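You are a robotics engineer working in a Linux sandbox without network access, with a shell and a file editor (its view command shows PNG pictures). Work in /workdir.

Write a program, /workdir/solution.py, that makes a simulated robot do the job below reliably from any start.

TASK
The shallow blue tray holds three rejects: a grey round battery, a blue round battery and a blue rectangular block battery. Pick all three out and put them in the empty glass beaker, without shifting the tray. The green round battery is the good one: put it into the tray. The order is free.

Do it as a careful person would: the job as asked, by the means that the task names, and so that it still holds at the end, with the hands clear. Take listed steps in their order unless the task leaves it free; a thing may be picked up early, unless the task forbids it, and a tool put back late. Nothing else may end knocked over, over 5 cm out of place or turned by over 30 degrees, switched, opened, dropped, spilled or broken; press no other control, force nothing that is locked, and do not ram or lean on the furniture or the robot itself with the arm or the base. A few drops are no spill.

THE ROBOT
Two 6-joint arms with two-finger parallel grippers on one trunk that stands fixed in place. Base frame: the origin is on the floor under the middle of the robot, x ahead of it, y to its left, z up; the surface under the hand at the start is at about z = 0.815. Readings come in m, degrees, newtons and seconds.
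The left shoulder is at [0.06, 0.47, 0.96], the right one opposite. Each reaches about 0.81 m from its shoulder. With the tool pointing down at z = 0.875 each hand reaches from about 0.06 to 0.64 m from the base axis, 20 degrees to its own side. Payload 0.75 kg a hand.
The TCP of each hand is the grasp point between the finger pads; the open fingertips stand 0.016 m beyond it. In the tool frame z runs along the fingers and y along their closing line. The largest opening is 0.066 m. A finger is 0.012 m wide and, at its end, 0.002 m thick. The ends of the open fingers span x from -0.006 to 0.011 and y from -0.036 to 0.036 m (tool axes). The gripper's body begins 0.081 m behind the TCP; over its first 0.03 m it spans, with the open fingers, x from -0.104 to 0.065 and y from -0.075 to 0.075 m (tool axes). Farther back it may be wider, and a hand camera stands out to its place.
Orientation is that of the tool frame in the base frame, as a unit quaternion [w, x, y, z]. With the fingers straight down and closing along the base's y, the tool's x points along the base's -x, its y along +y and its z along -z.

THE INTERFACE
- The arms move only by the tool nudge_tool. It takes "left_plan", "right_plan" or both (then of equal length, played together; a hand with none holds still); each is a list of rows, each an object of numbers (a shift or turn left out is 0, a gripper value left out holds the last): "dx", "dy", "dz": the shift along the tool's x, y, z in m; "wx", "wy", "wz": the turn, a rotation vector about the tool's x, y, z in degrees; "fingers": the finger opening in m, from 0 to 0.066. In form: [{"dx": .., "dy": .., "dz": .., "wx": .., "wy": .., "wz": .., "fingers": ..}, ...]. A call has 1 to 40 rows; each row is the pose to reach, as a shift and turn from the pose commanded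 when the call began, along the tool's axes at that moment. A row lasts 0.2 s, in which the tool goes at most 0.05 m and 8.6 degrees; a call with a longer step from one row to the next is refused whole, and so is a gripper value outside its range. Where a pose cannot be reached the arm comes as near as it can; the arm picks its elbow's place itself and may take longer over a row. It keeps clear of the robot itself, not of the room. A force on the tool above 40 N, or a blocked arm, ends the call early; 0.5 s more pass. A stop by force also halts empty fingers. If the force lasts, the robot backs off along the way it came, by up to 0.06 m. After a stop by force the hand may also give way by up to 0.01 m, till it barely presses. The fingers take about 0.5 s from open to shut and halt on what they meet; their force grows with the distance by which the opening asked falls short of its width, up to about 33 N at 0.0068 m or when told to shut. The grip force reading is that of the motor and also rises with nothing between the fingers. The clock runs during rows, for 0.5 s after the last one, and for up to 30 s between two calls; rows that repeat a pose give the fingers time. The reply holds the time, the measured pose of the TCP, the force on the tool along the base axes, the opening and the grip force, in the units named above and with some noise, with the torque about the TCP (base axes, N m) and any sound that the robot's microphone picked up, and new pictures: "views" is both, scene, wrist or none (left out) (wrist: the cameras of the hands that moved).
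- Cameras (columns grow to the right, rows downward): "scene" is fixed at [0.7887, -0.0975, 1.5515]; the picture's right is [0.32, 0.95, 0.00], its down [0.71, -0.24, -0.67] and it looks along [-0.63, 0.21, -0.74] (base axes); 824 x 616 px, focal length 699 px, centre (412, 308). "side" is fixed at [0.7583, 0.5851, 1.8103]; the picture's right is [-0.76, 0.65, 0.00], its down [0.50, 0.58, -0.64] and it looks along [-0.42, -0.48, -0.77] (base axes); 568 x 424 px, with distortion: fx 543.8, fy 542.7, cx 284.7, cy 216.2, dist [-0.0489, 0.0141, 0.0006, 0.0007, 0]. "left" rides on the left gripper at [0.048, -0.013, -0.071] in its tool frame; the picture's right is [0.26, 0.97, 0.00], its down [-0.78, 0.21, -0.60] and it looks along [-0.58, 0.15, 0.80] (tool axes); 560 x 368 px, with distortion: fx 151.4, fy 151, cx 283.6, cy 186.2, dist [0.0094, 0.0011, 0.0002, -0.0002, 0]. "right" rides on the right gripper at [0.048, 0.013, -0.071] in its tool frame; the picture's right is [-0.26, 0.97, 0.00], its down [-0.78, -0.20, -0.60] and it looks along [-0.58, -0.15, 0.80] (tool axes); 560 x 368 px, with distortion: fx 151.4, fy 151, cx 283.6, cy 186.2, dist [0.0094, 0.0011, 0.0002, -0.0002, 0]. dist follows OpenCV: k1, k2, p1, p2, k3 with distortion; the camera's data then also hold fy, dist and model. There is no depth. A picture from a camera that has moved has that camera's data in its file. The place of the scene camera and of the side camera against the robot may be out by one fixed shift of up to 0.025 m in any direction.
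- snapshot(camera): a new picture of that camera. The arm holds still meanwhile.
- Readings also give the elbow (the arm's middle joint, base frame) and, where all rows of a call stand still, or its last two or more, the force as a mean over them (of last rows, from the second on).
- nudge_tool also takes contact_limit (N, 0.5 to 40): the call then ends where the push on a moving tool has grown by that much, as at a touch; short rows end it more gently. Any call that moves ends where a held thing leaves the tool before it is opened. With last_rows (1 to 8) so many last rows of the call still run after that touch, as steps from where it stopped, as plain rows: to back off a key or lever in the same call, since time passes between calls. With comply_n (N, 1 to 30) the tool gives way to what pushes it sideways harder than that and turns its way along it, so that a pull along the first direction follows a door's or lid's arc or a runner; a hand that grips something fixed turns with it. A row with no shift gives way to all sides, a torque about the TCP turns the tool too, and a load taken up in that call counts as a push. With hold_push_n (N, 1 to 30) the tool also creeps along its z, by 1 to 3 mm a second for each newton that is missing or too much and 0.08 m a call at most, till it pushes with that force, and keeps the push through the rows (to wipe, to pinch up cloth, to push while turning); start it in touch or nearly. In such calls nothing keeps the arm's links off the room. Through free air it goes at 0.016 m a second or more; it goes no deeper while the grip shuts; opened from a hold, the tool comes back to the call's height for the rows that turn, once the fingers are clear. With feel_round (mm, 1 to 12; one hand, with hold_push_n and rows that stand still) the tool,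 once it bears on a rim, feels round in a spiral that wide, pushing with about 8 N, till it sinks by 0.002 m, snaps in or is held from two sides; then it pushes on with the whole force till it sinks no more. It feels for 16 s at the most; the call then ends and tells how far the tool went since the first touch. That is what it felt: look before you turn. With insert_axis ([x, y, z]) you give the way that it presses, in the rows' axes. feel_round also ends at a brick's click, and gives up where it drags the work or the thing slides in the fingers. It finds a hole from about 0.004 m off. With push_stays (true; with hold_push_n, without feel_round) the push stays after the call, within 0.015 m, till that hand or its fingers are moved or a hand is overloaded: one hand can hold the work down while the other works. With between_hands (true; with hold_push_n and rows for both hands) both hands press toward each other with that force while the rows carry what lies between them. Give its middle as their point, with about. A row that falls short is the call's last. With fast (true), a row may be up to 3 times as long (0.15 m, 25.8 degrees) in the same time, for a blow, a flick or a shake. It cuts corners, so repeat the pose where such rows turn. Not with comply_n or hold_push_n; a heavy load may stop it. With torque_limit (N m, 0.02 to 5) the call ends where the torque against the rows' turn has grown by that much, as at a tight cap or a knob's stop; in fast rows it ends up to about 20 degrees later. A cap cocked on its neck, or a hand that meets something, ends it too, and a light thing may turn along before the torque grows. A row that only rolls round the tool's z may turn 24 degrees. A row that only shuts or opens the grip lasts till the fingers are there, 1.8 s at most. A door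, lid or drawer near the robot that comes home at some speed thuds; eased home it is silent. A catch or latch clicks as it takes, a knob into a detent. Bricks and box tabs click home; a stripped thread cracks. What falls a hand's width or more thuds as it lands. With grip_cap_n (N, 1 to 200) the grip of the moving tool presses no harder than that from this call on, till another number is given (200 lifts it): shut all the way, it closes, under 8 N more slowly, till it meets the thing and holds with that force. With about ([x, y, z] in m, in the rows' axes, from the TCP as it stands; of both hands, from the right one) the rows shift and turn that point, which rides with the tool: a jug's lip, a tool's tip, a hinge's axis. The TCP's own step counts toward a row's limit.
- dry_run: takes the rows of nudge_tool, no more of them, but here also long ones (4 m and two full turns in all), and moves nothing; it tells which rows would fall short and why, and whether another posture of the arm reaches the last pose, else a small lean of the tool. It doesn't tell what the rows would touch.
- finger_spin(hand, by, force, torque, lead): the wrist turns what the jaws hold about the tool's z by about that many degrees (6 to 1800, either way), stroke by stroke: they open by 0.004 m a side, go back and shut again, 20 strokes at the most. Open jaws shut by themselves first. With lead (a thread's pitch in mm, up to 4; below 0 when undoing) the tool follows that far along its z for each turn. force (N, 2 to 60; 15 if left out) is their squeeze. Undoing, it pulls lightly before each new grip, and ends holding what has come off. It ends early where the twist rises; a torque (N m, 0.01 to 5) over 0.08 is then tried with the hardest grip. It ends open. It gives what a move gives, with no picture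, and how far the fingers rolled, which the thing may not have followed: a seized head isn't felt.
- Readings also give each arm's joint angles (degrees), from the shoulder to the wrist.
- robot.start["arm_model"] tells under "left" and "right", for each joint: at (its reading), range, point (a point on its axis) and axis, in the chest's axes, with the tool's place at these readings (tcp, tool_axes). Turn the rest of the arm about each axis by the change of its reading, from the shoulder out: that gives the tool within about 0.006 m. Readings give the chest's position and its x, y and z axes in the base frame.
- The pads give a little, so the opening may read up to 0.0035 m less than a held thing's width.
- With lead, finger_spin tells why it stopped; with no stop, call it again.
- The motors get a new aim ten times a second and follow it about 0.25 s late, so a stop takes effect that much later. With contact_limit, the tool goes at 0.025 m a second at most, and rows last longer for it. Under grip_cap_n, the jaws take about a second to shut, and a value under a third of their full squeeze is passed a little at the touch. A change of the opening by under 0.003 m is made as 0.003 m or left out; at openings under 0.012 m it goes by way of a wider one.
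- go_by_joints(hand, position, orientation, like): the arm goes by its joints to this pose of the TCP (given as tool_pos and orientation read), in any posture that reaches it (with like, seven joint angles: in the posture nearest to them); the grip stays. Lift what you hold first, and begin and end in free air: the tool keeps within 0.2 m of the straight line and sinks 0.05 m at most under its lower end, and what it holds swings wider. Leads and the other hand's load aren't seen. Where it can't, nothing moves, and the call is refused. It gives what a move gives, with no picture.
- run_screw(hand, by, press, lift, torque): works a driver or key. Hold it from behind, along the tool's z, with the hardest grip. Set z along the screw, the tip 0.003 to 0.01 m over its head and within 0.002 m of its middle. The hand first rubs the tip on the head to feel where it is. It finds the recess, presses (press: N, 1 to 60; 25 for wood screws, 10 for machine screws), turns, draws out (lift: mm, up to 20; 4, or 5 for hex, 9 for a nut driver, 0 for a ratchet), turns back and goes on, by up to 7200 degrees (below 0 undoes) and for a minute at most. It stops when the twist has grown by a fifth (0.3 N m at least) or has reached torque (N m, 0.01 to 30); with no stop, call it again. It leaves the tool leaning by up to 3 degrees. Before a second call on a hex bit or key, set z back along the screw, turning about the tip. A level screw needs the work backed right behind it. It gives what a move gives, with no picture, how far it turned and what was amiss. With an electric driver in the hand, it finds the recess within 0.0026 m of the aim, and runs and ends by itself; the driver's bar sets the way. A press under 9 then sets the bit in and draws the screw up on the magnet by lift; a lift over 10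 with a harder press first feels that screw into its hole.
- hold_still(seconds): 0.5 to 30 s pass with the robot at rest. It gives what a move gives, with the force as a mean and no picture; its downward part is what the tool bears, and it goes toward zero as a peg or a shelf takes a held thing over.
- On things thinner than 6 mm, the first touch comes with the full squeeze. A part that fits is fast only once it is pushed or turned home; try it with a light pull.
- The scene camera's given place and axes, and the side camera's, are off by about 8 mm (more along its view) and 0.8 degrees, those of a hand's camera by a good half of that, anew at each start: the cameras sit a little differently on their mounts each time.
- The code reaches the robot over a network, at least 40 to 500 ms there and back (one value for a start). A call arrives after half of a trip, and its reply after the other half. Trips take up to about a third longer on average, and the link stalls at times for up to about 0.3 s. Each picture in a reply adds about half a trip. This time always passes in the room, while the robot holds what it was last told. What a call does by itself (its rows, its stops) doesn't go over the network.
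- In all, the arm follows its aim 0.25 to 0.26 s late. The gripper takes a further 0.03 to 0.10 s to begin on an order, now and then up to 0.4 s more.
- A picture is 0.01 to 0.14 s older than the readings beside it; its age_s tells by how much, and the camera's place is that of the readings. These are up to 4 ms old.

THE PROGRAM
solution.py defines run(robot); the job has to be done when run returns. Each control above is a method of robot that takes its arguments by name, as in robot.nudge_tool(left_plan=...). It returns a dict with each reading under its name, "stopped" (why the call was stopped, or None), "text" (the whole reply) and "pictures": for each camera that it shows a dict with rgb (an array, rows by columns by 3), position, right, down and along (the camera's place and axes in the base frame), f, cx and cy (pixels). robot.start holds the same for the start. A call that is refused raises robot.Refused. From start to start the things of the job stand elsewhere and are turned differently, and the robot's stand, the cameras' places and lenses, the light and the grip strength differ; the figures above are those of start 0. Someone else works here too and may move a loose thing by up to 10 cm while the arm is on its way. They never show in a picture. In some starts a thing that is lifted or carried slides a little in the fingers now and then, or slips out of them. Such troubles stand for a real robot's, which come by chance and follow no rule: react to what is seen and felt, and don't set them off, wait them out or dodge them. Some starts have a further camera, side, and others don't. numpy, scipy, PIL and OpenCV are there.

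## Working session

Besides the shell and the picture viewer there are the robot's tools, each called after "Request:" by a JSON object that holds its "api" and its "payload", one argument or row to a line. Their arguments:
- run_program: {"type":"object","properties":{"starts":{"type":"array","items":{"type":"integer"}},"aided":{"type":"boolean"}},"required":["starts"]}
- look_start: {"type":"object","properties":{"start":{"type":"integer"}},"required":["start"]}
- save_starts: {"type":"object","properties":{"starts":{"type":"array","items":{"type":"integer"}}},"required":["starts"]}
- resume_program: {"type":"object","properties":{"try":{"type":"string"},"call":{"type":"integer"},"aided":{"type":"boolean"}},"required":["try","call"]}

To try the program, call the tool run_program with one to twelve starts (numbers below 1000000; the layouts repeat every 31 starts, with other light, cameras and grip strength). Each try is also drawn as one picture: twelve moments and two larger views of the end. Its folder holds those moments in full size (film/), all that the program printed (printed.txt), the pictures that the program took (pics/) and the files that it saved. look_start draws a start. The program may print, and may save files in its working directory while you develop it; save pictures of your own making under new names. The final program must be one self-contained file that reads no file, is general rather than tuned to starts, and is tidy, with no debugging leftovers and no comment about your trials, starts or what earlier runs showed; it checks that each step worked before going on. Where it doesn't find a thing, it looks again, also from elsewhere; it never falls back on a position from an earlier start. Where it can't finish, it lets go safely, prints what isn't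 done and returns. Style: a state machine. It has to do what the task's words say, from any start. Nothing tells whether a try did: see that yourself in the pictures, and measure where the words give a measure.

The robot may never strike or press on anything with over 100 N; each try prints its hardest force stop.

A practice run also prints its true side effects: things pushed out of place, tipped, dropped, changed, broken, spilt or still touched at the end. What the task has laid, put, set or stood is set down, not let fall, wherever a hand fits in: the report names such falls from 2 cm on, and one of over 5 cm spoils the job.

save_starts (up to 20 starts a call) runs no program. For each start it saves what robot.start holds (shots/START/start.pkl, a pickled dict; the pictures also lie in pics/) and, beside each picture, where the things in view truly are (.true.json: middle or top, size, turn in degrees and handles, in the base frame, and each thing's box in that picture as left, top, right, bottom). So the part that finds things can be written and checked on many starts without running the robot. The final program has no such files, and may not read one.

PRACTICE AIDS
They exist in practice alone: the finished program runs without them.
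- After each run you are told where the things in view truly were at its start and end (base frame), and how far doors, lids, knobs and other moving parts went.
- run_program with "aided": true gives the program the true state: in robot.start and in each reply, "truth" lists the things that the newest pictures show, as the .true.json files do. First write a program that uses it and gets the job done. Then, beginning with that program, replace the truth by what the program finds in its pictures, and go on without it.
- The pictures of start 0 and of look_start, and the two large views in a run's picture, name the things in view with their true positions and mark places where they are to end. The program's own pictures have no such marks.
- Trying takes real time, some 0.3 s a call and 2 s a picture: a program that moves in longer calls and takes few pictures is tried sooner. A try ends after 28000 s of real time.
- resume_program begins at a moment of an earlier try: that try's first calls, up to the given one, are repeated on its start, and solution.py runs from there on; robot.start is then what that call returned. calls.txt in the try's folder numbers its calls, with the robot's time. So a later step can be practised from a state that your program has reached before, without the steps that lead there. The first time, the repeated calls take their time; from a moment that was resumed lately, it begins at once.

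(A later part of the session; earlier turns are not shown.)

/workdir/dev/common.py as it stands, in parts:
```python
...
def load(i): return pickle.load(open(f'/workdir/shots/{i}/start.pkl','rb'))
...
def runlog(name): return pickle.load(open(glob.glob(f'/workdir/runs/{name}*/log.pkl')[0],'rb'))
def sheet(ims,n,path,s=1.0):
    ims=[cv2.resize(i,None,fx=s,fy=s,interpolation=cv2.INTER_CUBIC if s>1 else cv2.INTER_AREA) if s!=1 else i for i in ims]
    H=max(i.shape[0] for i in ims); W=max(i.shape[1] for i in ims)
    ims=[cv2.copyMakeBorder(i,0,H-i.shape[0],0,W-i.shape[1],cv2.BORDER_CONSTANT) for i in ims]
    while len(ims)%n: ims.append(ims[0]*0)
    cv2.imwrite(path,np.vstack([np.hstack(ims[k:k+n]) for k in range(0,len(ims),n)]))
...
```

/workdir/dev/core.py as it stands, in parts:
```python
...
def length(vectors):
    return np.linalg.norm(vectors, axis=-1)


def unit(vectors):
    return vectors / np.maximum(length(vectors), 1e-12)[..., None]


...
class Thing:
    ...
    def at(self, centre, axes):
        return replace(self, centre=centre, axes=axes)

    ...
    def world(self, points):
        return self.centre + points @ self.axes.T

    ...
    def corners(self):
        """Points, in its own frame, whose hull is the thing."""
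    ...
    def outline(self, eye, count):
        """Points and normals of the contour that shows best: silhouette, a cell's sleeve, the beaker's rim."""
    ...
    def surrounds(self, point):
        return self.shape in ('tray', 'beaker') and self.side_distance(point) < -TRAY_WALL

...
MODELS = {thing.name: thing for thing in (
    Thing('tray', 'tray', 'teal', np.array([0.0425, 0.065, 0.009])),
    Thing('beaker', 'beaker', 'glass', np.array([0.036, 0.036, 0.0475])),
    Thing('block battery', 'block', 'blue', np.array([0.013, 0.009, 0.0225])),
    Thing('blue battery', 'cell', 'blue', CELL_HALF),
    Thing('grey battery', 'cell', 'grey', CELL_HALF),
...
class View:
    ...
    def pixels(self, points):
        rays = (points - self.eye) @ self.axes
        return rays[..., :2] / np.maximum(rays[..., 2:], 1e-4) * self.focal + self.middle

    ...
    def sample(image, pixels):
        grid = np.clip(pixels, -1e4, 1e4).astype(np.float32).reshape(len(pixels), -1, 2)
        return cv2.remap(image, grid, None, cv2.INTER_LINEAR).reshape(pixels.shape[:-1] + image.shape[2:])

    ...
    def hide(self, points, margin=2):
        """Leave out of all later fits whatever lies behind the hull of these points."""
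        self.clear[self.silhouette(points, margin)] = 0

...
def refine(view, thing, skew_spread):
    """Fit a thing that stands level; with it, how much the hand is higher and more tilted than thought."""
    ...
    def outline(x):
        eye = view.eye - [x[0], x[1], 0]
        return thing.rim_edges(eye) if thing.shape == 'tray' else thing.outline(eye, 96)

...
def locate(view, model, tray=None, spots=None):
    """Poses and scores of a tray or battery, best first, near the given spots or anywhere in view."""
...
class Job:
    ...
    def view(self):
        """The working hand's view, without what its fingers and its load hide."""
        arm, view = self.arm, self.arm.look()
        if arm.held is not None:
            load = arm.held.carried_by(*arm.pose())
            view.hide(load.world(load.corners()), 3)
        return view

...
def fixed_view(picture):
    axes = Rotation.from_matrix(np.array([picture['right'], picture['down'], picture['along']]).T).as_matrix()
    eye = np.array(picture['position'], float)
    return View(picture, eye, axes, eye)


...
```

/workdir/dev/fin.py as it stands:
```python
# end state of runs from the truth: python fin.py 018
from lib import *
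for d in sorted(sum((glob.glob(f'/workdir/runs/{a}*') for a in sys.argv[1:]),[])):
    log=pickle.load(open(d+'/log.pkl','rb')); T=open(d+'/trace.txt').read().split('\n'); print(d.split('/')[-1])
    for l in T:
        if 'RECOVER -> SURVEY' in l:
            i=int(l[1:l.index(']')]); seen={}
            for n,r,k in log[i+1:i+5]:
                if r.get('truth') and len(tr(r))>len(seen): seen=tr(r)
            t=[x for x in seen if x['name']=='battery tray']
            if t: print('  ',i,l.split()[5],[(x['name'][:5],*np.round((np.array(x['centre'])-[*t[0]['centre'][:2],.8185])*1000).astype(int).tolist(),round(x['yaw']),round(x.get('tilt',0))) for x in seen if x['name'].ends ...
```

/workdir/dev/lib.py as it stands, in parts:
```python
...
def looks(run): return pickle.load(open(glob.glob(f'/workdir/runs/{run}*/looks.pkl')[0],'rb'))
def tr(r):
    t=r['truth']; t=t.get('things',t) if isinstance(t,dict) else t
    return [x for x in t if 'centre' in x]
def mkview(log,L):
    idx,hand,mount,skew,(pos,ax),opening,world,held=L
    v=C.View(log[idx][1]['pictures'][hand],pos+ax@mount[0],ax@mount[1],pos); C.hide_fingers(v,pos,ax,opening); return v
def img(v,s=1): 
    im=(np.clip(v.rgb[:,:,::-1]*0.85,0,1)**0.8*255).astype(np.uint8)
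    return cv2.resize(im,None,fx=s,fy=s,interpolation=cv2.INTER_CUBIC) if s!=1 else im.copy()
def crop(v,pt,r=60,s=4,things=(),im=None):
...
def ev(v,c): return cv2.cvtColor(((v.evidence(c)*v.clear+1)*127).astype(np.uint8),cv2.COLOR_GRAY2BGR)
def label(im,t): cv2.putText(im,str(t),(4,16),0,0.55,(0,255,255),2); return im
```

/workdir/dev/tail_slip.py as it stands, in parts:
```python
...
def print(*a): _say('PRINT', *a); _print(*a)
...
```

```bash
cd /workdir/dev; sed -n 332,358p src/f_job.py; cat common.py; cat build.py; cat looks.py; ls /workdir/runs | tail -30; ls /workdir/shots | wc -l
```

```text
        return 'tray' in self.world and self.world['tray'].surrounds(thing.centre)

    def view(self):
        """The working hand's view, without what its fingers and its load hide."""
        arm, view = self.arm, self.arm.look()
        if arm.held is not None:
            load = arm.held.carried_by(*arm.pose())
            view.hide(load.world(load.corners()), 3)
        return view

    def accept(self, view, thing, score, looks):
        """Fit the thing exactly. If it fits, note its pose and what that tells about the hand's."""
        battery = thing.shape in ('cell', 'block')
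        if score < LEAST_SCORE[thing.shape] * (0.5 if battery and looks is FURTHER_LOOK else 1):
            return False
        fitted, skew, share = refine(view, thing, np.zeros(3) if battery and self.in_tray(thing) else looks[thing.shape])
        if share < (0.25 if battery else 0.55):
            return False
        self.arm.adjust(view, skew)
        if thing.shape == 'tray' and 'tray' in self.world:
            old = self.world['tray']
            spin = about(Z, yaw_change(old, fitted))
            for name, item in self.world.items():
                if name in (*REJECTS, GOOD) and self.in_tray(item):
                    self.world[name] = item.at(fitted.centre + spin @ (item.centre - old.centre), spin @ item.axes)
        if thing.shape == 'cell' and looks is FIRST_LOOK:
            fitted = facing_its_cap(view, fitted)
import pickle, json, glob, sys, numpy as np, cv2
from scipy.spatial.transform import Rotation as Rot
def load(i): return pickle.load(open(f'/workdir/shots/{i}/start.pkl','rb'))
def truth(i,c): return json.load(open(f'/workdir/shots/{i}/pics/000_{c}.true.json'))['things']
def q2R(q): return Rot.from_quat([q[1],q[2],q[3],q[0]]).as_matrix()
def camR(p): 
    R=np.array([p['right'],p['down'],p['along']],float).T
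    u,_,vt=np.linalg.svd(R); return u@vt
def K(p): return np.array([[p['f'],0,p['cx']],[0,p.get('fy',p['f']),p['cy']],[0,0,1.]])
def proj(p,X,R=None,t=None):
    R=camR(p) if R is None else R; t=np.array(p['position']) if t is None else t
    Xc=(np.asarray(X,float).reshape(-1,3)-t)@R
    return cv2.projectPoints(Xc,np.zeros(3),np.zeros(3),K(p),np.array(p.get('dist',np.zeros(5)),float))[0].reshape(-1,2)
def runlog(name): return pickle.load(open(glob.glob(f'/workdir/runs/{name}*/log.pkl')[0],'rb'))
def sheet(ims,n,path,s=1.0):
    ims=[cv2.resize(i,None,fx=s,fy=s,interpolation=cv2.INTER_CUBIC if s>1 else cv2.INTER_AREA) if s!=1 else i for i in ims]
    H=max(i.shape[0] for i in ims); W=max(i.shape[1] for i in ims)
    ims=[cv2.copyMakeBorder(i,0,H-i.shape[0],0,W-i.shape[1],cv2.BORDER_CONSTANT) for i in ims]
    while len(ims)%n: ims.append(ims[0]*0)
    cv2.imwrite(path,np.vstack([np.hstack(ims[k:k+n]) for k in range(0,len(ims),n)]))
def bgr(p,label=None):
    im=p['rgb'][:,:,::-1].copy()
    if label is not None: cv2.putText(im,str(label),(5,20),0,0.6,(0,255,255),2)
    return im
import glob,sys
core=''.join(open(f).read() for f in sorted(glob.glob('/workdir/dev/src/*.py')))
core=core.rstrip('\n')+'\n'
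open('/workdir/dev/core.py','w').write(core)
if len(sys.argv)>1:
    tail='' if sys.argv[1]=='final' else open('/workdir/dev/'+sys.argv[1]).read()
    open('/workdir/solution.py','w').write(core+tail)
# draw the looks of a run with the fitted models: python looks.py RUN [idx ...]
import sys; from common import *; import core as C
def draw_look(log,L,scale=1.5):
    idx,hand,mount,skew,pose,opening,world,held=L
    r=log[idx][1]; p=r['pictures'][hand]
    pos,ax=pose
    v=C.View(p,pos+ax@mount[0],ax@mount[1],pos)
    im=cv2.undistort(p['rgb'],K(p),np.array(p['dist']))[:,:,::-1]
    im=cv2.resize(im,None,fx=scale,fy=scale,interpolation=cv2.INTER_CUBIC)
    def dots(P,c):
        for u in v.pixels(P):
            u=(u+0.5)*scale-0.5
            if abs(u).max()<5000: cv2.circle(im,(int(u[0]*8),int(u[1]*8)),6,c,-1,cv2.LINE_AA,3)
    for n,(c,a) in world.items():
        t=C.MODELS[n].at(c,a); dots(t.outline(v.eye,40)[0],(0,255,255))
    if held:
        t=C.MODELS[held[0]].at(held[1],held[2]).carried_by(pos,ax); dots(t.outline(v.eye,40)[0],(255,0,255))
    dots(pos+C.tip_corners(opening)@ax.T,(0,0,255))
    cv2.putText(im,f'{idx} {hand}',(5,20),0,0.6,(0,255,255),2)
    return im
if __name__=='__main__':
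    run=sys.argv[1]; log=runlog(run); LL=pickle.load(open(glob.glob(f'/workdir/runs/{run}*/looks.pkl')[0],'rb'))
    want=[int(a) for a in sys.argv[2:]]
    ims=[draw_look(log,L) for L in LL if not want or L[0] in want]
    sheet(ims,2 if len(ims)<=6 else 3,'../out/a.jpg',1 if len(ims)<=6 else 0.7)
011_start7
012_start1
013_start11
013_start12
013_start13
013_start2
013_start8
013_start9
014_start13
015_start2
016_start13
016_start14
016_start15
016_start17
016_start26
016_start30
017_start18
017_start19
017_start20
017_start21
017_start22
017_start24
017_start27
017_start29
018_start31
018_start32
018_start34
018_start35
018_start36
018_start37
40
```

```bash
cd /workdir/dev; python fin.py 018_start35 2>&1 | head -20; grep -n "==\|PRINT\|accept grey\|travel" /workdir/runs/018_start35*/trace.txt | cut -c1-150 | sed -n 40,110p
```

```text
018_start35
   29 right [('block', 5, 4, 18, -2, 66), ('recha', 0, -32, 7, 0, 15), ('recha', 0, -10, 7, -2, 45), ('recha', -33, -213, 3, 114, 0)]
   90 right [('block', -177, -95, 13, -30, 90), ('recha', 0, -53, 7, 0, 163), ('recha', 5, 45, 7, -180, 114), ('recha', -33, -211, 3, 114, 0)]
   113 right [('block', -177, -95, 13, -30, 90), ('recha', 0, -53, 7, 0, 164), ('recha', -40, -40, 161, 126, 111), ('recha', -33, -211, 3, 114, 0)]
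   163 right [('block', -179, -95, 13, 26, 90), ('recha', -8, -187, 3, 1, 68), ('recha', -164, -106, 7, 57, 20), ('recha', -35, -213, 3, 114, 15)]
   241 left [('block', -179, -95, 13, 26, 90), ('recha', -8, -187, 3, 1, 68), ('recha', -164, -106, 7, 57, 20), ('recha', -35, -213, 3, 114, 15)]
152:[90] == RECOVER -> SURVEY right blue battery t 183 w 0.0004  
153:[91]   travel right [ 280. -423. 1085.] miss [-1.3  0.9  4.9] lag [-0.61 -1.22  0.06  0.35  0.28 -0.57] [0 0 1 1 1 0]
154:[94]   travel right [ 474. -110.  995.] miss [-0.1 -0.9  0.4] lag [ 0.22 -0.19 -1.1   0.02  0.3   0.34] [1 1 0 1 1 1]
160:[94]   accept grey battery 0.73 True armskew [-1.3 -1.2 -3.4]
161:[96]   travel right [ 338. -130. 1042.] miss [ 1.8 -0.1 -0.7] lag [ 0.28 -2.5   0.15 -0.09  0.09 -0.22] [1 0 1 0 1 0]
164:[96] == SURVEY -> CHOOSE right blue battery t 202 w 0.0659  
165:[96] == CHOOSE -> APPROACH right blue battery t 202 w 0.0659 cost 11.3 lean 39 roll 15 
166:[97]   travel right [493. -19. 902.] miss [ 0.1 -0.6  2.8] lag [-0.08 -0.08 -0.2  -0.15 -0.33  0.09] [0 1 1 0 0 1]
171:[99] == APPROACH -> APPROACH right blue battery t 208 w 0.0266  
173:[102]   travel right [505. -25. 901.] miss [-0.7  0.9  1.4] lag [-0.28 -0.09 -0.53  0.3   0.18 -0.45] [0 1 1 1 0 0]
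178:[104] == APPROACH -> GRASP right blue battery t 217 w 0.0226  
191:[111] PRINT Setback: grasp was cut short: stopped in row 3 (right hand): the force on the tool passed its limit at 40 N (the readings are from aft
193:[113] == RECOVER -> SURVEY right blue battery t 233 w 0.0129  
194:[114]   travel right [ 280. -423. 1085.] miss [ 0.1 -0.5  4.9] lag [ 0.07 -1.42  0.23 -0.22  0.34  0.09] [0 0 1 0 1 0]
195:[117]   travel right [ 455. -104.  995.] miss [ 0.  -1.  -0.4] lag [ 0.21 -0.2  -1.21  0.1   0.41  0.22] [1 1 0 1 1 1]
198:[119]   travel right [ 338. -130. 1042.] miss [ 1.1  1.5 -1.3] lag [ 0.02 -2.62  0.24  0.03  0.19 -0.47] [1 0 1 0 1 0]
201:[119] == SURVEY -> CARRY right blue battery t 253 w 0.0129  
202:[120]   travel right [ 323. -156.  973.] miss [1.6 1.6 1. ] lag [-0.07 -0.44  0.11  0.02  0.1   0.15] [0 1 1 1 0 0]
205:[120] == CARRY -> RELEASE right blue battery t 255 w 0.0129 cost 1.0 lean 0 roll 0 
213:[129] == RELEASE -> VERIFY right blue battery t 269 w 0.02  [('battery', [0.49, -0.052, 0.824]), ('lab bea', [0.323, -0.151, 0.862])]
214:[131]   travel right [ 351. -146. 1042.] miss [-0.1  0.3 -0.6] lag [-0.12 -2.21 -0.94  0.02  0.36 -0.01] [0 0 0 1 1 0]
217:[131] == VERIFY -> CHOOSE right blue battery t 273 w 0.0659  [('battery', [0.49, -0.052, 0.824]), ('lab bea', [0.323, -0.151, 0.862])]
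218:[131] == CHOOSE -> SURVEY right blue battery t 273 w 0.0659 cost 1.0 lean 0 roll 0 
219:[132]   travel right [ 280. -423. 1085.] miss [-1.1  0.2  5.5] lag [-0.38 -1.32  0.25  0.03  0.09 -0.57] [0 0 1 0 1 0]
220:[135]   travel right [ 476. -169.  996.] miss [-0.2 -0.3  0.7] lag [ 0.09 -0.21 -0.98  0.22  0.3   0.11] [1 1 0 1 1 1]
222:[135]   accept grey battery 0.83 True armskew [ 3.7 -0.7 -3.5]
223:[135] == SURVEY -> CHOOSE right blue battery t 285 w 0.0659  
224:[135] == CHOOSE -> APPROACH right grey battery t 285 w 0.0659 cost 10.1 lean 3 roll -3 
225:[137]   travel right [ 489. -102.  899.] miss [1.3 1.2 1.8] lag [ 0.06 -0.84  1.03 -0.04 -0.79 -0.04] [1 1 1 0 0 0]
229:[137]   accept grey battery 0.87 True armskew [ 0.8 -0.2 -3.1]
230:[139] == APPROACH -> GRASP right grey battery t 298 w 0.0592  
235:[140]   accept grey battery 0.92 True armskew [ 0.1 -0.5 -3. ]
240:[141]   accept grey battery 0.92 True armskew [ 0.1 -0.6 -3.1]
248:[158] == GRASP -> CARRY right grey battery t 327 w 0.0492  [('battery', [0.49, -0.051, 0.824]), ('lab bea', [0.323, -0.151, 0.862])]
249:[161] PRINT Setback: carry was cut short: inj
251:[163] == RECOVER -> SURVEY right grey battery t 337 w 0.0007  
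252:[164]   travel right [ 280. -423. 1085.] miss [-1.4  0.   5.8] lag [-0.18 -1.31  0.29 -0.14 -0.02  0.42] [0 0 1 0 1 1]
253:[167]   travel right [ 455. -104.  995.] miss [ 0.2 -0.4  0.9] lag [ 0.17 -0.36 -0.71  0.13  0.06  0.25] [1 1 0 1 1 1]
256:[168]   travel right [ 338. -130. 1042.] miss [ 0.6 -0.7 -0.5] lag [ 0.19 -2.15 -0.31 -0.04  0.32 -0.2 ] [1 0 1 0 1 0]
259:[169]   travel right [ 280. -423. 1085.] miss [-1.8 -0.8  5.2] lag [-0.24 -1.09  0.02  0.14  0.17 -0.07] [0 0 1 0 1 0]
260:[170]   travel left [604. 281. 989.] miss [0.4 0.9 4.9] lag [-0.16 -1.8   0.04 -0.33 -0.24  0.25] [0 0 1 0 0 1]
262:[170]   accept grey battery 0.57 True armskew [-0.4 -0.   0. ]
263:[170] == SURVEY -> CHOOSE left grey battery t 367 w 0.0659  
264:[170] == CHOOSE -> APPROACH left grey battery t 367 w 0.0659 cost 9.2 lean 30 roll -5 
265:[171]   travel left [648. 236. 890.] miss [1.5 1.8 2.2] lag [-0.27 -0.5   0.48 -0.4  -0.56  0.08] [0 1 1 0 0 1]
267:[171]   accept grey battery 0.65 True armskew [-3.9 -0.   0. ]
268:[173] == APPROACH -> GRASP left grey battery t 372 w 0.027  
271:[174]   accept grey battery 0.42 True armskew [-3.6 -0.   0. ]
274:[175]   accept grey battery 0.5 True armskew [-3.6 -0.   0. ]
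278:[181] PRINT Setback: the grey battery is no longer where it was
279:[181] == GRASP -> SURVEY left grey battery t 385 w 0.027  [('lab bea', [0.323, -0.151, 0.862])]
280:[183]   travel left [ 280.  423. 1085.] miss [-1.7  1.5  6. ] lag [-0.12 -1.05  0.13  0.06  0.14  0.14] [1 0 1 1 1 1]
281:[186]   travel right [ 455. -104.  995.] miss [ 0.4 -0.   0.6] lag [ 0.12 -0.3  -0.87  0.2   0.34  0.41] [1 1 0 1 1 1]
284:[188]   travel right [ 338. -130. 1042.] miss [ 1.1  0.  -0.8] lag [ 0.15 -2.47  0.1   0.03  0.04 -0.35] [1 0 1 0 1 0]
287:[189]   travel right [ 280. -423. 1085.] miss [-0.2  0.   4.9] lag [-0.23 -1.56  0.32 -0.01  0.11 -0.31] [0 0 1 0 1 0]
288:[190]   travel left [605. 283. 989.] miss [0.7 0.  3.6] lag [-0.08 -1.95  0.04 -0.32 -0.1   0.13] [0 0 1 0 0 1]
290:[190]   accept grey battery 0.57 True armskew [-3.8 -0.   0. ]
291:[190] == SURVEY -> CHOOSE left grey battery t 418 w 0.0659  
292:[190] == CHOOSE -> APPROACH left grey battery t 418 w 0.0659 cost 9.5 lean 30 roll -5 
293:[191]   travel left [650. 237. 890.] miss [-0.3  1.   0.8] lag [-0.13 -0.17 -0.37 -0.42 -0.19  0.27] [0 1 1 0 0 1]
295:[191]   accept grey battery 0.63 True armskew [-8.5 -0.   0. ]
296:[193] == APPROACH -> GRASP left grey battery t 423 w 0.027  
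299:[194]   accept grey battery 0.51 True armskew [-8.4  0.   0. ]
302:[195]   accept grey battery 0.5 True armskew [-8.7  0.   0. ]
307:[209] PRINT Setback: the grey battery is no longer where it was
308:[209] == GRASP -> SURVEY left grey battery t 445 w 0.027  [('lab bea', [0.323, -0.151, 0.862])]
309:[211]   travel left [ 280.  423. 1085.] miss [-2.5  0.9  5.8] lag [ 0.06 -0.95  0.02  0.06  0.15  0.11] [1 0 1 1 1 1]
310:[214]   travel right [ 455. -104.  995.] miss [ 0.5 -0.2  1.3] lag [ 0.16 -0.45 -0.47  0.17 -0.1   0.05] [1 1 0 1 1 1]
313:[215]   travel right [ 338. -130. 1042.] miss [1.5 0.6 0.6] lag [ 0.13 -2.4   0.26  0.04  0.13 -0.26] [1 0 1 0 1 0]
316:[216]   travel right [ 280. -423. 1085.] miss [-1.5 -1.   4.5] lag [-0.01 -1.15 -0.07 -0.05  0.28  0.02] [0 0 1 0 1 0]
317:[217]   travel left [ 591.  240. 1020.] miss [0.9 1.9 1.8] lag [-0.36 -0.56 -0.16  0.03 -0.4  -0.37] [0 1 0 0 1 0]
```

```bash
cd /workdir/dev; cat > t1.py <<'EOF'
from lib import *
log=runlog('018_start35')
for i in range(len(log)):
    n,r,k=log[i]
    if n=='snapshot' and k['camera'] in('scene','side'): print(i,k['camera'],end='; ')
first=[i for i,(n,r,k) in enumerate(log) if n=='snapshot' and k['camera']=='scene'][0]
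ims=[]
for i in (first,165):
    p=log[i][1]['pictures']['scene']; v=C.fixed_view(p)
    ims+= [img(v), ev(v,'grey')]
    for t,s in C.locate(v,C.MODELS['grey battery'])[:6]: print(i,t.centre*1000,round(float(s),2))
sheet(ims,2,'../out/a.jpg')
EOF
python t1.py; sed -n 178,193p /workdir/runs/018_start35*/trace.txt | cut -c1-420
```

```text
9 scene; 10 side; 14 scene; 15 side; 31 scene; 32 side; 38 scene; 39 side; 42 scene; 43 side; 46 scene; 47 side; 74 scene; 75 side; 92 scene; 93 side; 98 scene; 99 side; 103 scene; 104 side; 115 scene; 116 side; 133 scene; 134 side; 138 scene; 139 side; 165 scene; 166 side; 172 scene; 173 side; 184 scene; 185 side; 192 scene; 193 side; 212 scene; 213 side; 219 scene; 220 side; 243 scene; 244 side; 252 scene; 253 side; 266 scene; 267 side; 277 scene; 278 side; 289 scene; 290 side; 299 scene; 300 side; 308 scene; 309 side; 317 scene; 318 side; 9 [461.1 -64.5 822. ] 1.0
9 [460.8 -65.1 822. ] 0.99
9 [619.9 218.2 822. ] 0.6
9 [605.2  27.3 822. ] 0.59
9 [737.5 104.3 822. ] 0.51
9 [ 509.5 -181.6  822. ] 0.5
165 [619.7 218.4 822. ] 0.59
165 [605.7  27.1 822. ] 0.59
165 [737.6 104.2 822. ] 0.52
165 [515.8 373.6 822. ] 0.52
165 [ 510.4 -182.8  822. ] 0.49
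165 [624.1 247.  822. ] 0.37
[104] == APPROACH -> GRASP right blue battery t 217 w 0.0226  
[105]   creep 0.028 off [ 0.3 -0.3 24.7] lean 0.6 lag [-0.3  -0.32 -0.59  0.51 -0.24 -0.81] [0 1 1 1 0 0]
[105]   refine tray [492.3 -59.6 824. ] -3.0 moved [-0.2 -0.1] skew [-0.6  0.1  0. ] share 0.98
[105]   accept tray 1.0 True armskew [ 2.9 -0.6 -4.5]
[105]   refine blue battery [501.6 -14.6 825.5] 175.7 moved [0.3 0. ] skew [-0. -0.  0.] share 0.53
[105]   accept blue battery 0.79 True armskew [ 2.9 -0.6 -4.5]
[106]   creep 0.012 off [ 3.   2.4 15.3] lean 0.4 lag [-0.24  0.15 -1.01  0.38  0.36 -0.56] [0 1 1 1 0 0]
[106]   refine tray [492.2 -59.7 824. ] -3.3 moved [-0.  -0.2] skew [-0.2  0.   0. ] share 0.96
[106]   accept tray 1.0 True armskew [ 2.6 -0.6 -4.5]
[106]   refine blue battery [501.4 -14.7 825.5] 175.2 moved [-0.5  0.1] skew [-0. -0. -0.] share 0.55
[106]   accept blue battery 0.72 True armskew [ 2.6 -0.6 -4.5]
[106]   line_up True off [ 3.3  2.5 15. ] lag [-0.24  0.15 -1.01  0.38  0.36 -0.56] [0 1 1 1 0 0]
[108]   sink left 0.6 off [1.4 0.7 0.6] lag [-2.2   0.15] 
[111] PRINT Setback: grasp was cut short: stopped in row 3 (right hand): the force on the tool passed its limit at 40 N (the readings are from after the stop); the commanded pose is now the measured one
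[113]   restate right [ 0.04 -3.    0.28  0.1   0.09  0.18]
[113] == RECOVER -> SURVEY right blue battery t 233 w 0.0129  
```

View /workdir/out/a.jpg

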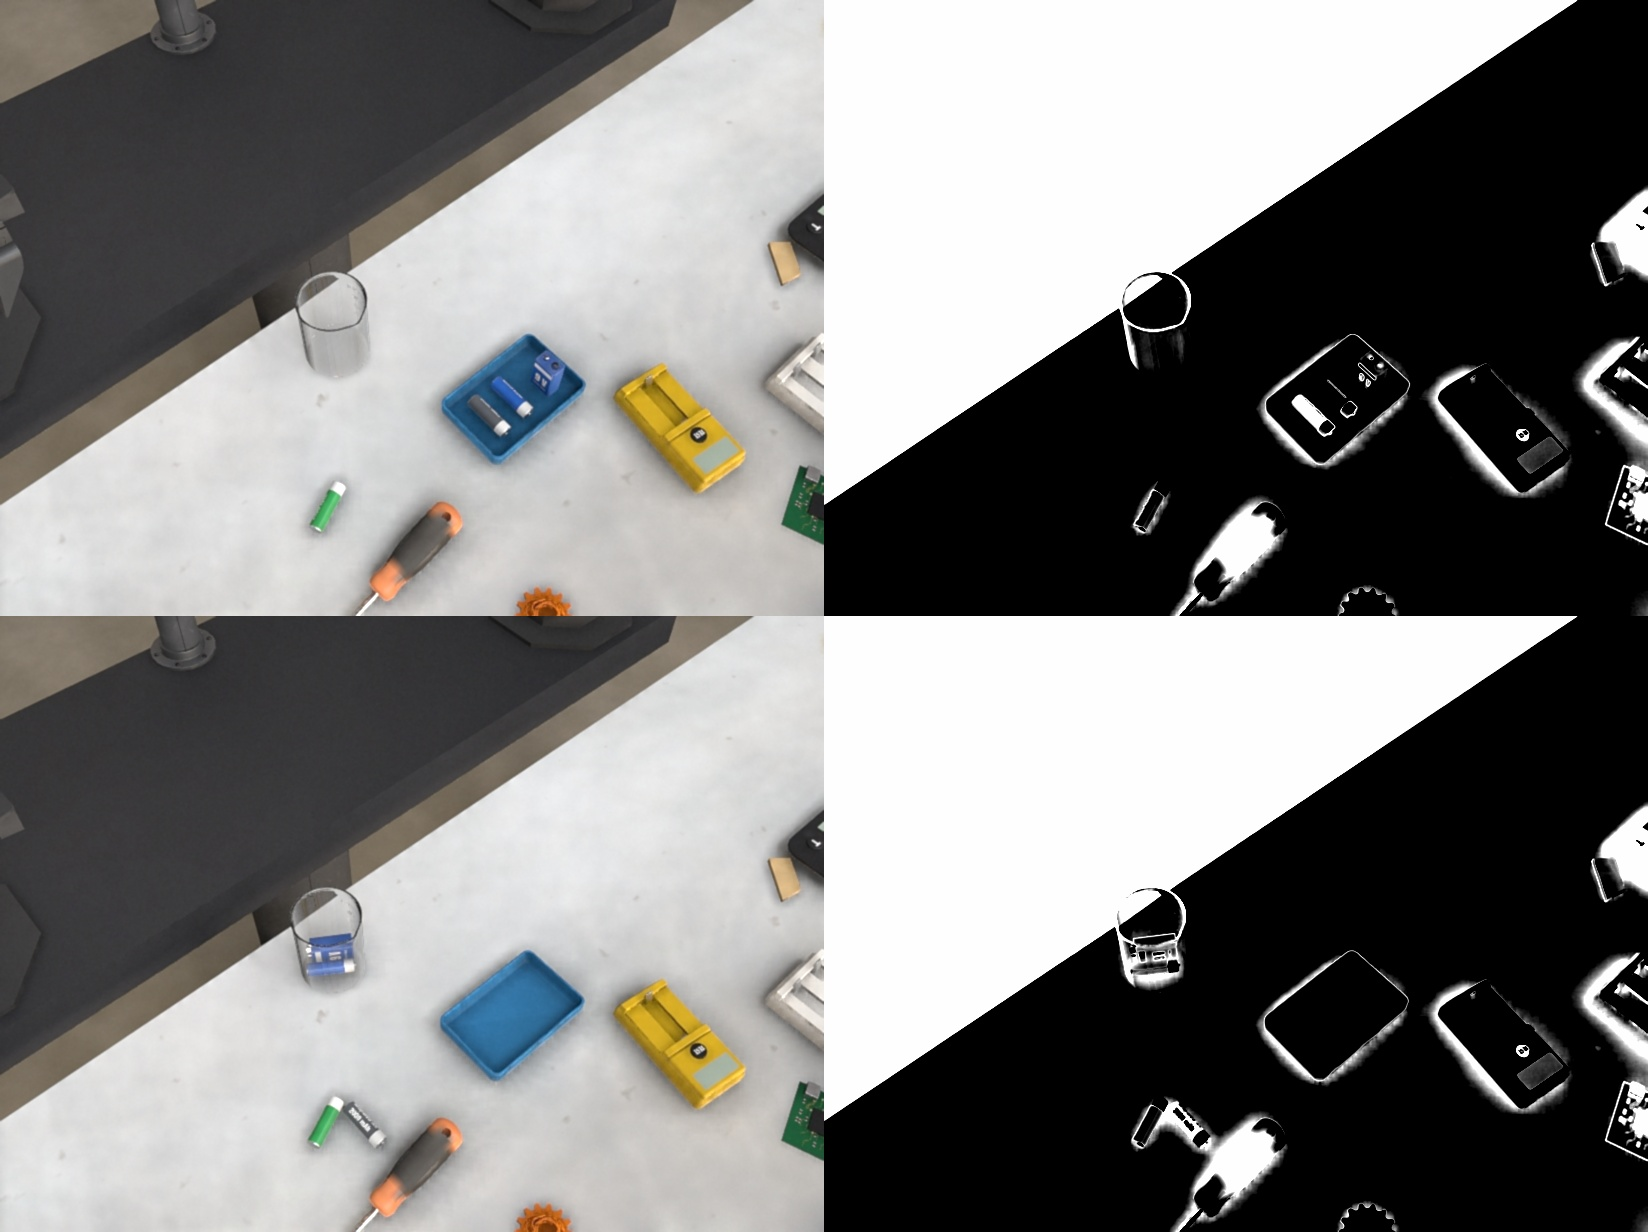

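```bash
cd /workdir/dev; cat > t_false.py <<'EOF'
from lib import *
import os
from multiprocessing import Pool
runs=sorted(os.path.basename(os.path.dirname(p)) for p in glob.glob('/workdir/runs/01[1-9]*/looks.pkl'))
def one(run):
    log=pickle.load(open(f'/workdir/runs/{run}/log.pkl','rb')); LL=pickle.load(open(f'/workdir/runs/{run}/looks.pkl','rb'))
    out=[]; seen=[]
    for L in LL:
        idx,hand,mount,skew,(pos,ax),opening,world,held=L
        if hand not in (log[idx][1].get('pictures') or {}) or 'truth' not in log[idx][1]: continue
        if opening<0.06 or pos[2]<0.96 or held: continue
        T=tr(log[idx][1]); bats=[np.array(x['centre']) for x in T if 'batter' in x['name'] and 'tray' not in x['name'] and 'charger' not in x['name'] and 'tester' not in x['name']]
        key=np.r_[pos,np.sum(bats,0) if bats else np.zeros(3)]
        if any(np.abs(key-k).max()<0.04 for k in seen): continue
        seen.append(key)
        v=mkview(log,L); tray=C.MODELS['tray'].at(*world['tray']) if 'tray' in world else None
        if 'beaker' in world:
            b=C.MODELS['beaker'].at(*world['beaker']); v.hide(b.world(b.corners()),0)
        for name in (*C.REJECTS,C.GOOD):
            got=[]
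            for t,s in C.locate(v,C.MODELS[name],tray)[:4]:
                if s<0.35 or any(C.length(t.centre-g)<0.02 for g in got): continue
                got.append(t.centre)
                if tray is not None and tray.surrounds(t.centre): continue
                d=min([C.length((t.centre-b)[:2]) for b in bats]+[1])
                out.append((run,L,name,t.centre,t.axes,float(s),d,crop(v,t.centre,25,3,[(t,(0,0,255))])))
    return out
if __name__=='__main__':
    with Pool(2) as p: res=sum(p.map(one,runs),[])
    pickle.dump(res,open('/tmp/hits.pkl','wb'))
    for name in (*C.REJECTS,C.GOOD):
        for ok in (1,0):
            s=[r[5] for r in res if r[2]==name and (r[6]<0.025)==ok]
            print(name,ok,len(s),np.round(np.percentile(s,[0,10,50,90,100])*100) if s else '')
EOF
time python t_false.py
```

```text
block battery 1 91 [37. 46. 65. 84. 90.]
block battery 0 5 [38. 40. 52. 54. 55.]
blue battery 1 85 [44. 51. 69. 93. 97.]
blue battery 0 15 [39. 43. 57. 62. 63.]
grey battery 1 87 [36. 45. 69. 93. 97.]
grey battery 0 768 [35. 47. 58. 70. 77.]
green battery 1 132 [44. 80. 88. 96. 99.]
green battery 0 37 [36. 38. 50. 86. 93.]
real	1m11.550s
user	2m3.258s
sys	0m1.238s
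```

```bash
cd /workdir/dev; cat > t2.py <<'EOF'
from lib import *
res=pickle.load(open('/tmp/hits.pkl','rb'))
ims=[]
def add(sel,n):
    sel=sorted(sel,key=lambda r:-r[5]); step=max(len(sel)//n,1)
    pick=sel[:n//2]+sel[n//2::max((len(sel)-n//2)//(n-n//2),1)][:n-n//2]
    for r in pick: ims.append(label(r[7].copy(),f'{r[2][:3]} {r[5]:.2f} {r[0][-2:]}'))
    while len(ims)%10: ims.append(ims[0]*0)
add([r for r in res if r[2][:4]=='grey' and r[6]<0.025 and 'tray' in r[1][6]],20)
add([r for r in res if r[2][:4]=='grey' and r[6]>=0.025],20)
add([r for r in res if r[2][:4]=='gree' and r[6]>=0.025],10)
add([r for r in res if r[2][:2]=='bl' and r[6]>=0.025],10)
add([r for r in res if r[2][:2]=='bl' and r[6]<0.025 and 'tray' in r[1][6]],10)
sheet(ims,10,'../out/a.jpg')
EOF
python t2.py
```

```text
(no output)
```

View /workdir/out/a.jpg

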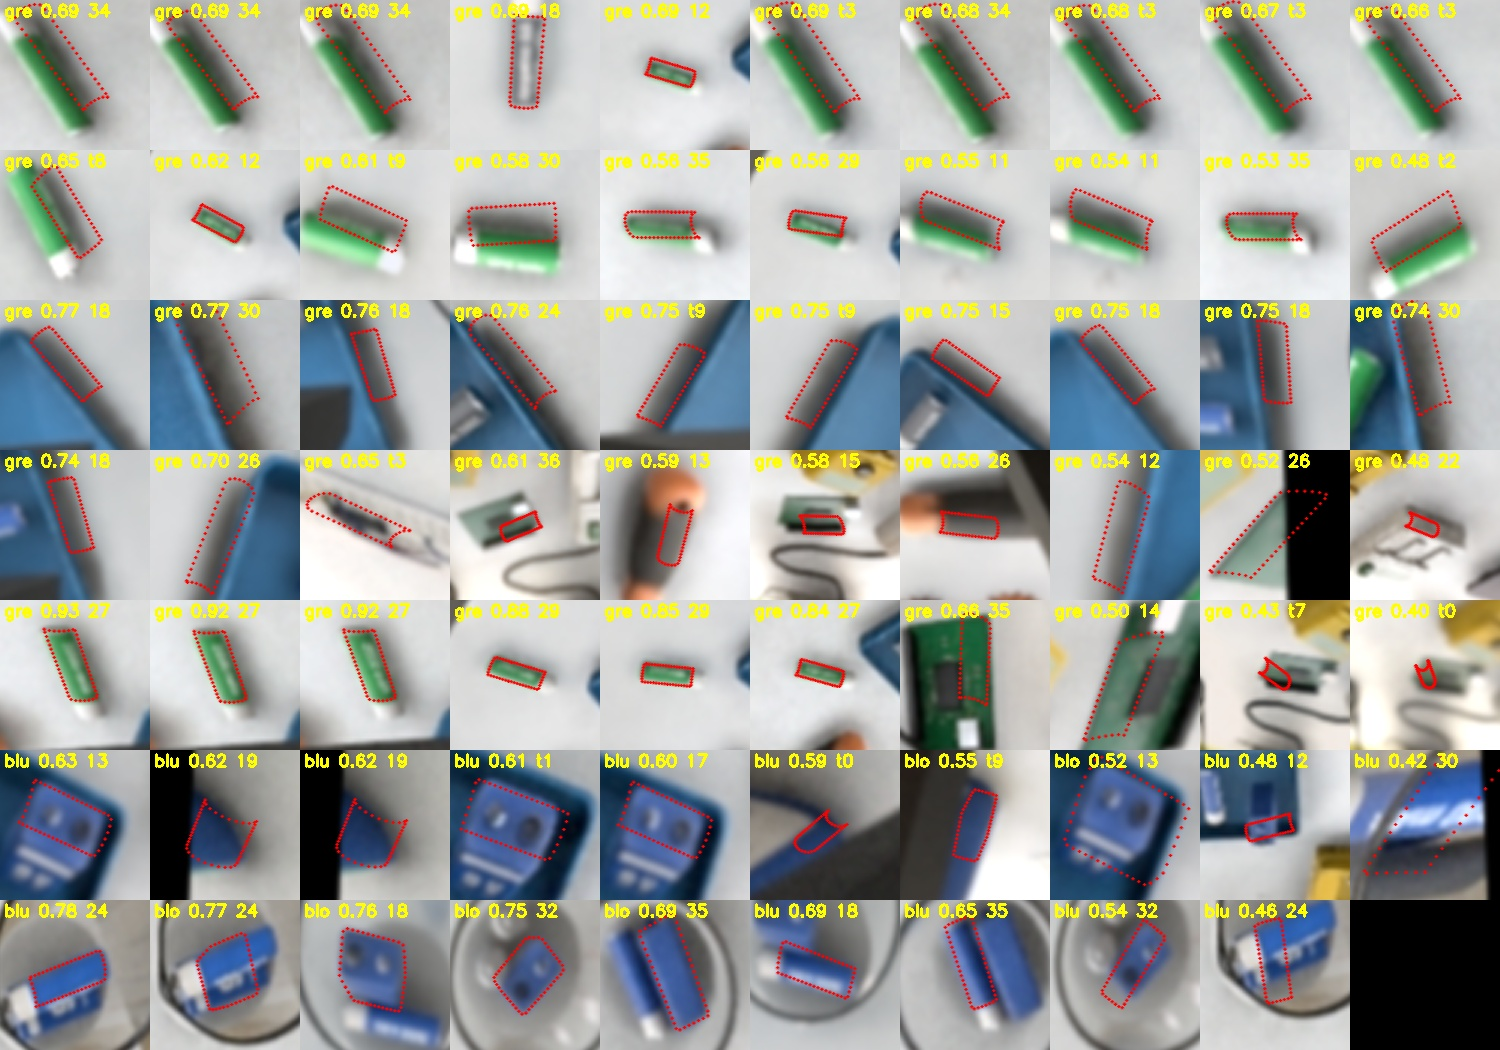

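```bash
cd /workdir/dev; cat > t3.py <<'EOF'
from lib import *
res=pickle.load(open('/tmp/hits.pkl','rb'))
logs={}
def bare(view,thing):
    p,n=thing.outline(view.eye,28)
    px=view.pixels(p+0.008*n); c=view.sample(view.rgb,px)
    return np.mean((c.min(1)>0.55)&(np.ptp(c,axis=1)<0.2))
out=[]; last=None
for r in res:
    run,L,name,c,a,s,d,im=r
    if last!=run: log=pickle.load(open(f'/workdir/runs/{run}/log.pkl','rb')); last=run; vi=None
    if vi!=L[0]: v=mkview(log,L); vi=L[0]
    t=C.MODELS[name].at(c,a); f,_,share=C.refine(v,t,np.zeros(3))
    ray=C.unit(c-v.eye)
    out.append(r+(bare(v,t),share,np.degrees(np.arccos(-ray[2])),C.length(f.centre-c)))
pickle.dump(out,open('/tmp/hits2.pkl','wb'))
ims=[]
def add(sel,n):
    sel=sorted(sel,key=lambda r:-r[5]-r[8]); print(len(sel))
    for r in sel[:n]: 
        im=label(r[7].copy(),f'{r[5]:.2f} {r[8]:.2f} {r[9]:.2f}'); cv2.putText(im,f'{r[2][:4]} {r[10]:.0f}',(4,140),0,0.5,(0,255,255),2); ims.append(im)
    while len(ims)%10: ims.append(ims[0]*0)
add([r for r in out if r[2][:4]=='grey' and r[6]<0.025 and r[10]<45],10)
add([r for r in out if r[2][:4]=='grey' and r[6]>=0.025 and r[10]<45],20)
add([r for r in out if r[2][:4]!='grey' and r[6]>=0.025 and r[10]<45],20)
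g=sorted([r for r in out if r[2][:4]=='gree' and r[6]<0.025 and r[10]<45],key=lambda r:r[5]+r[8]); add(g[:10],10)
sheet(ims,10,'../out/a.jpg')
EOF
python t3.py
```

```text
86
386
23
10
```

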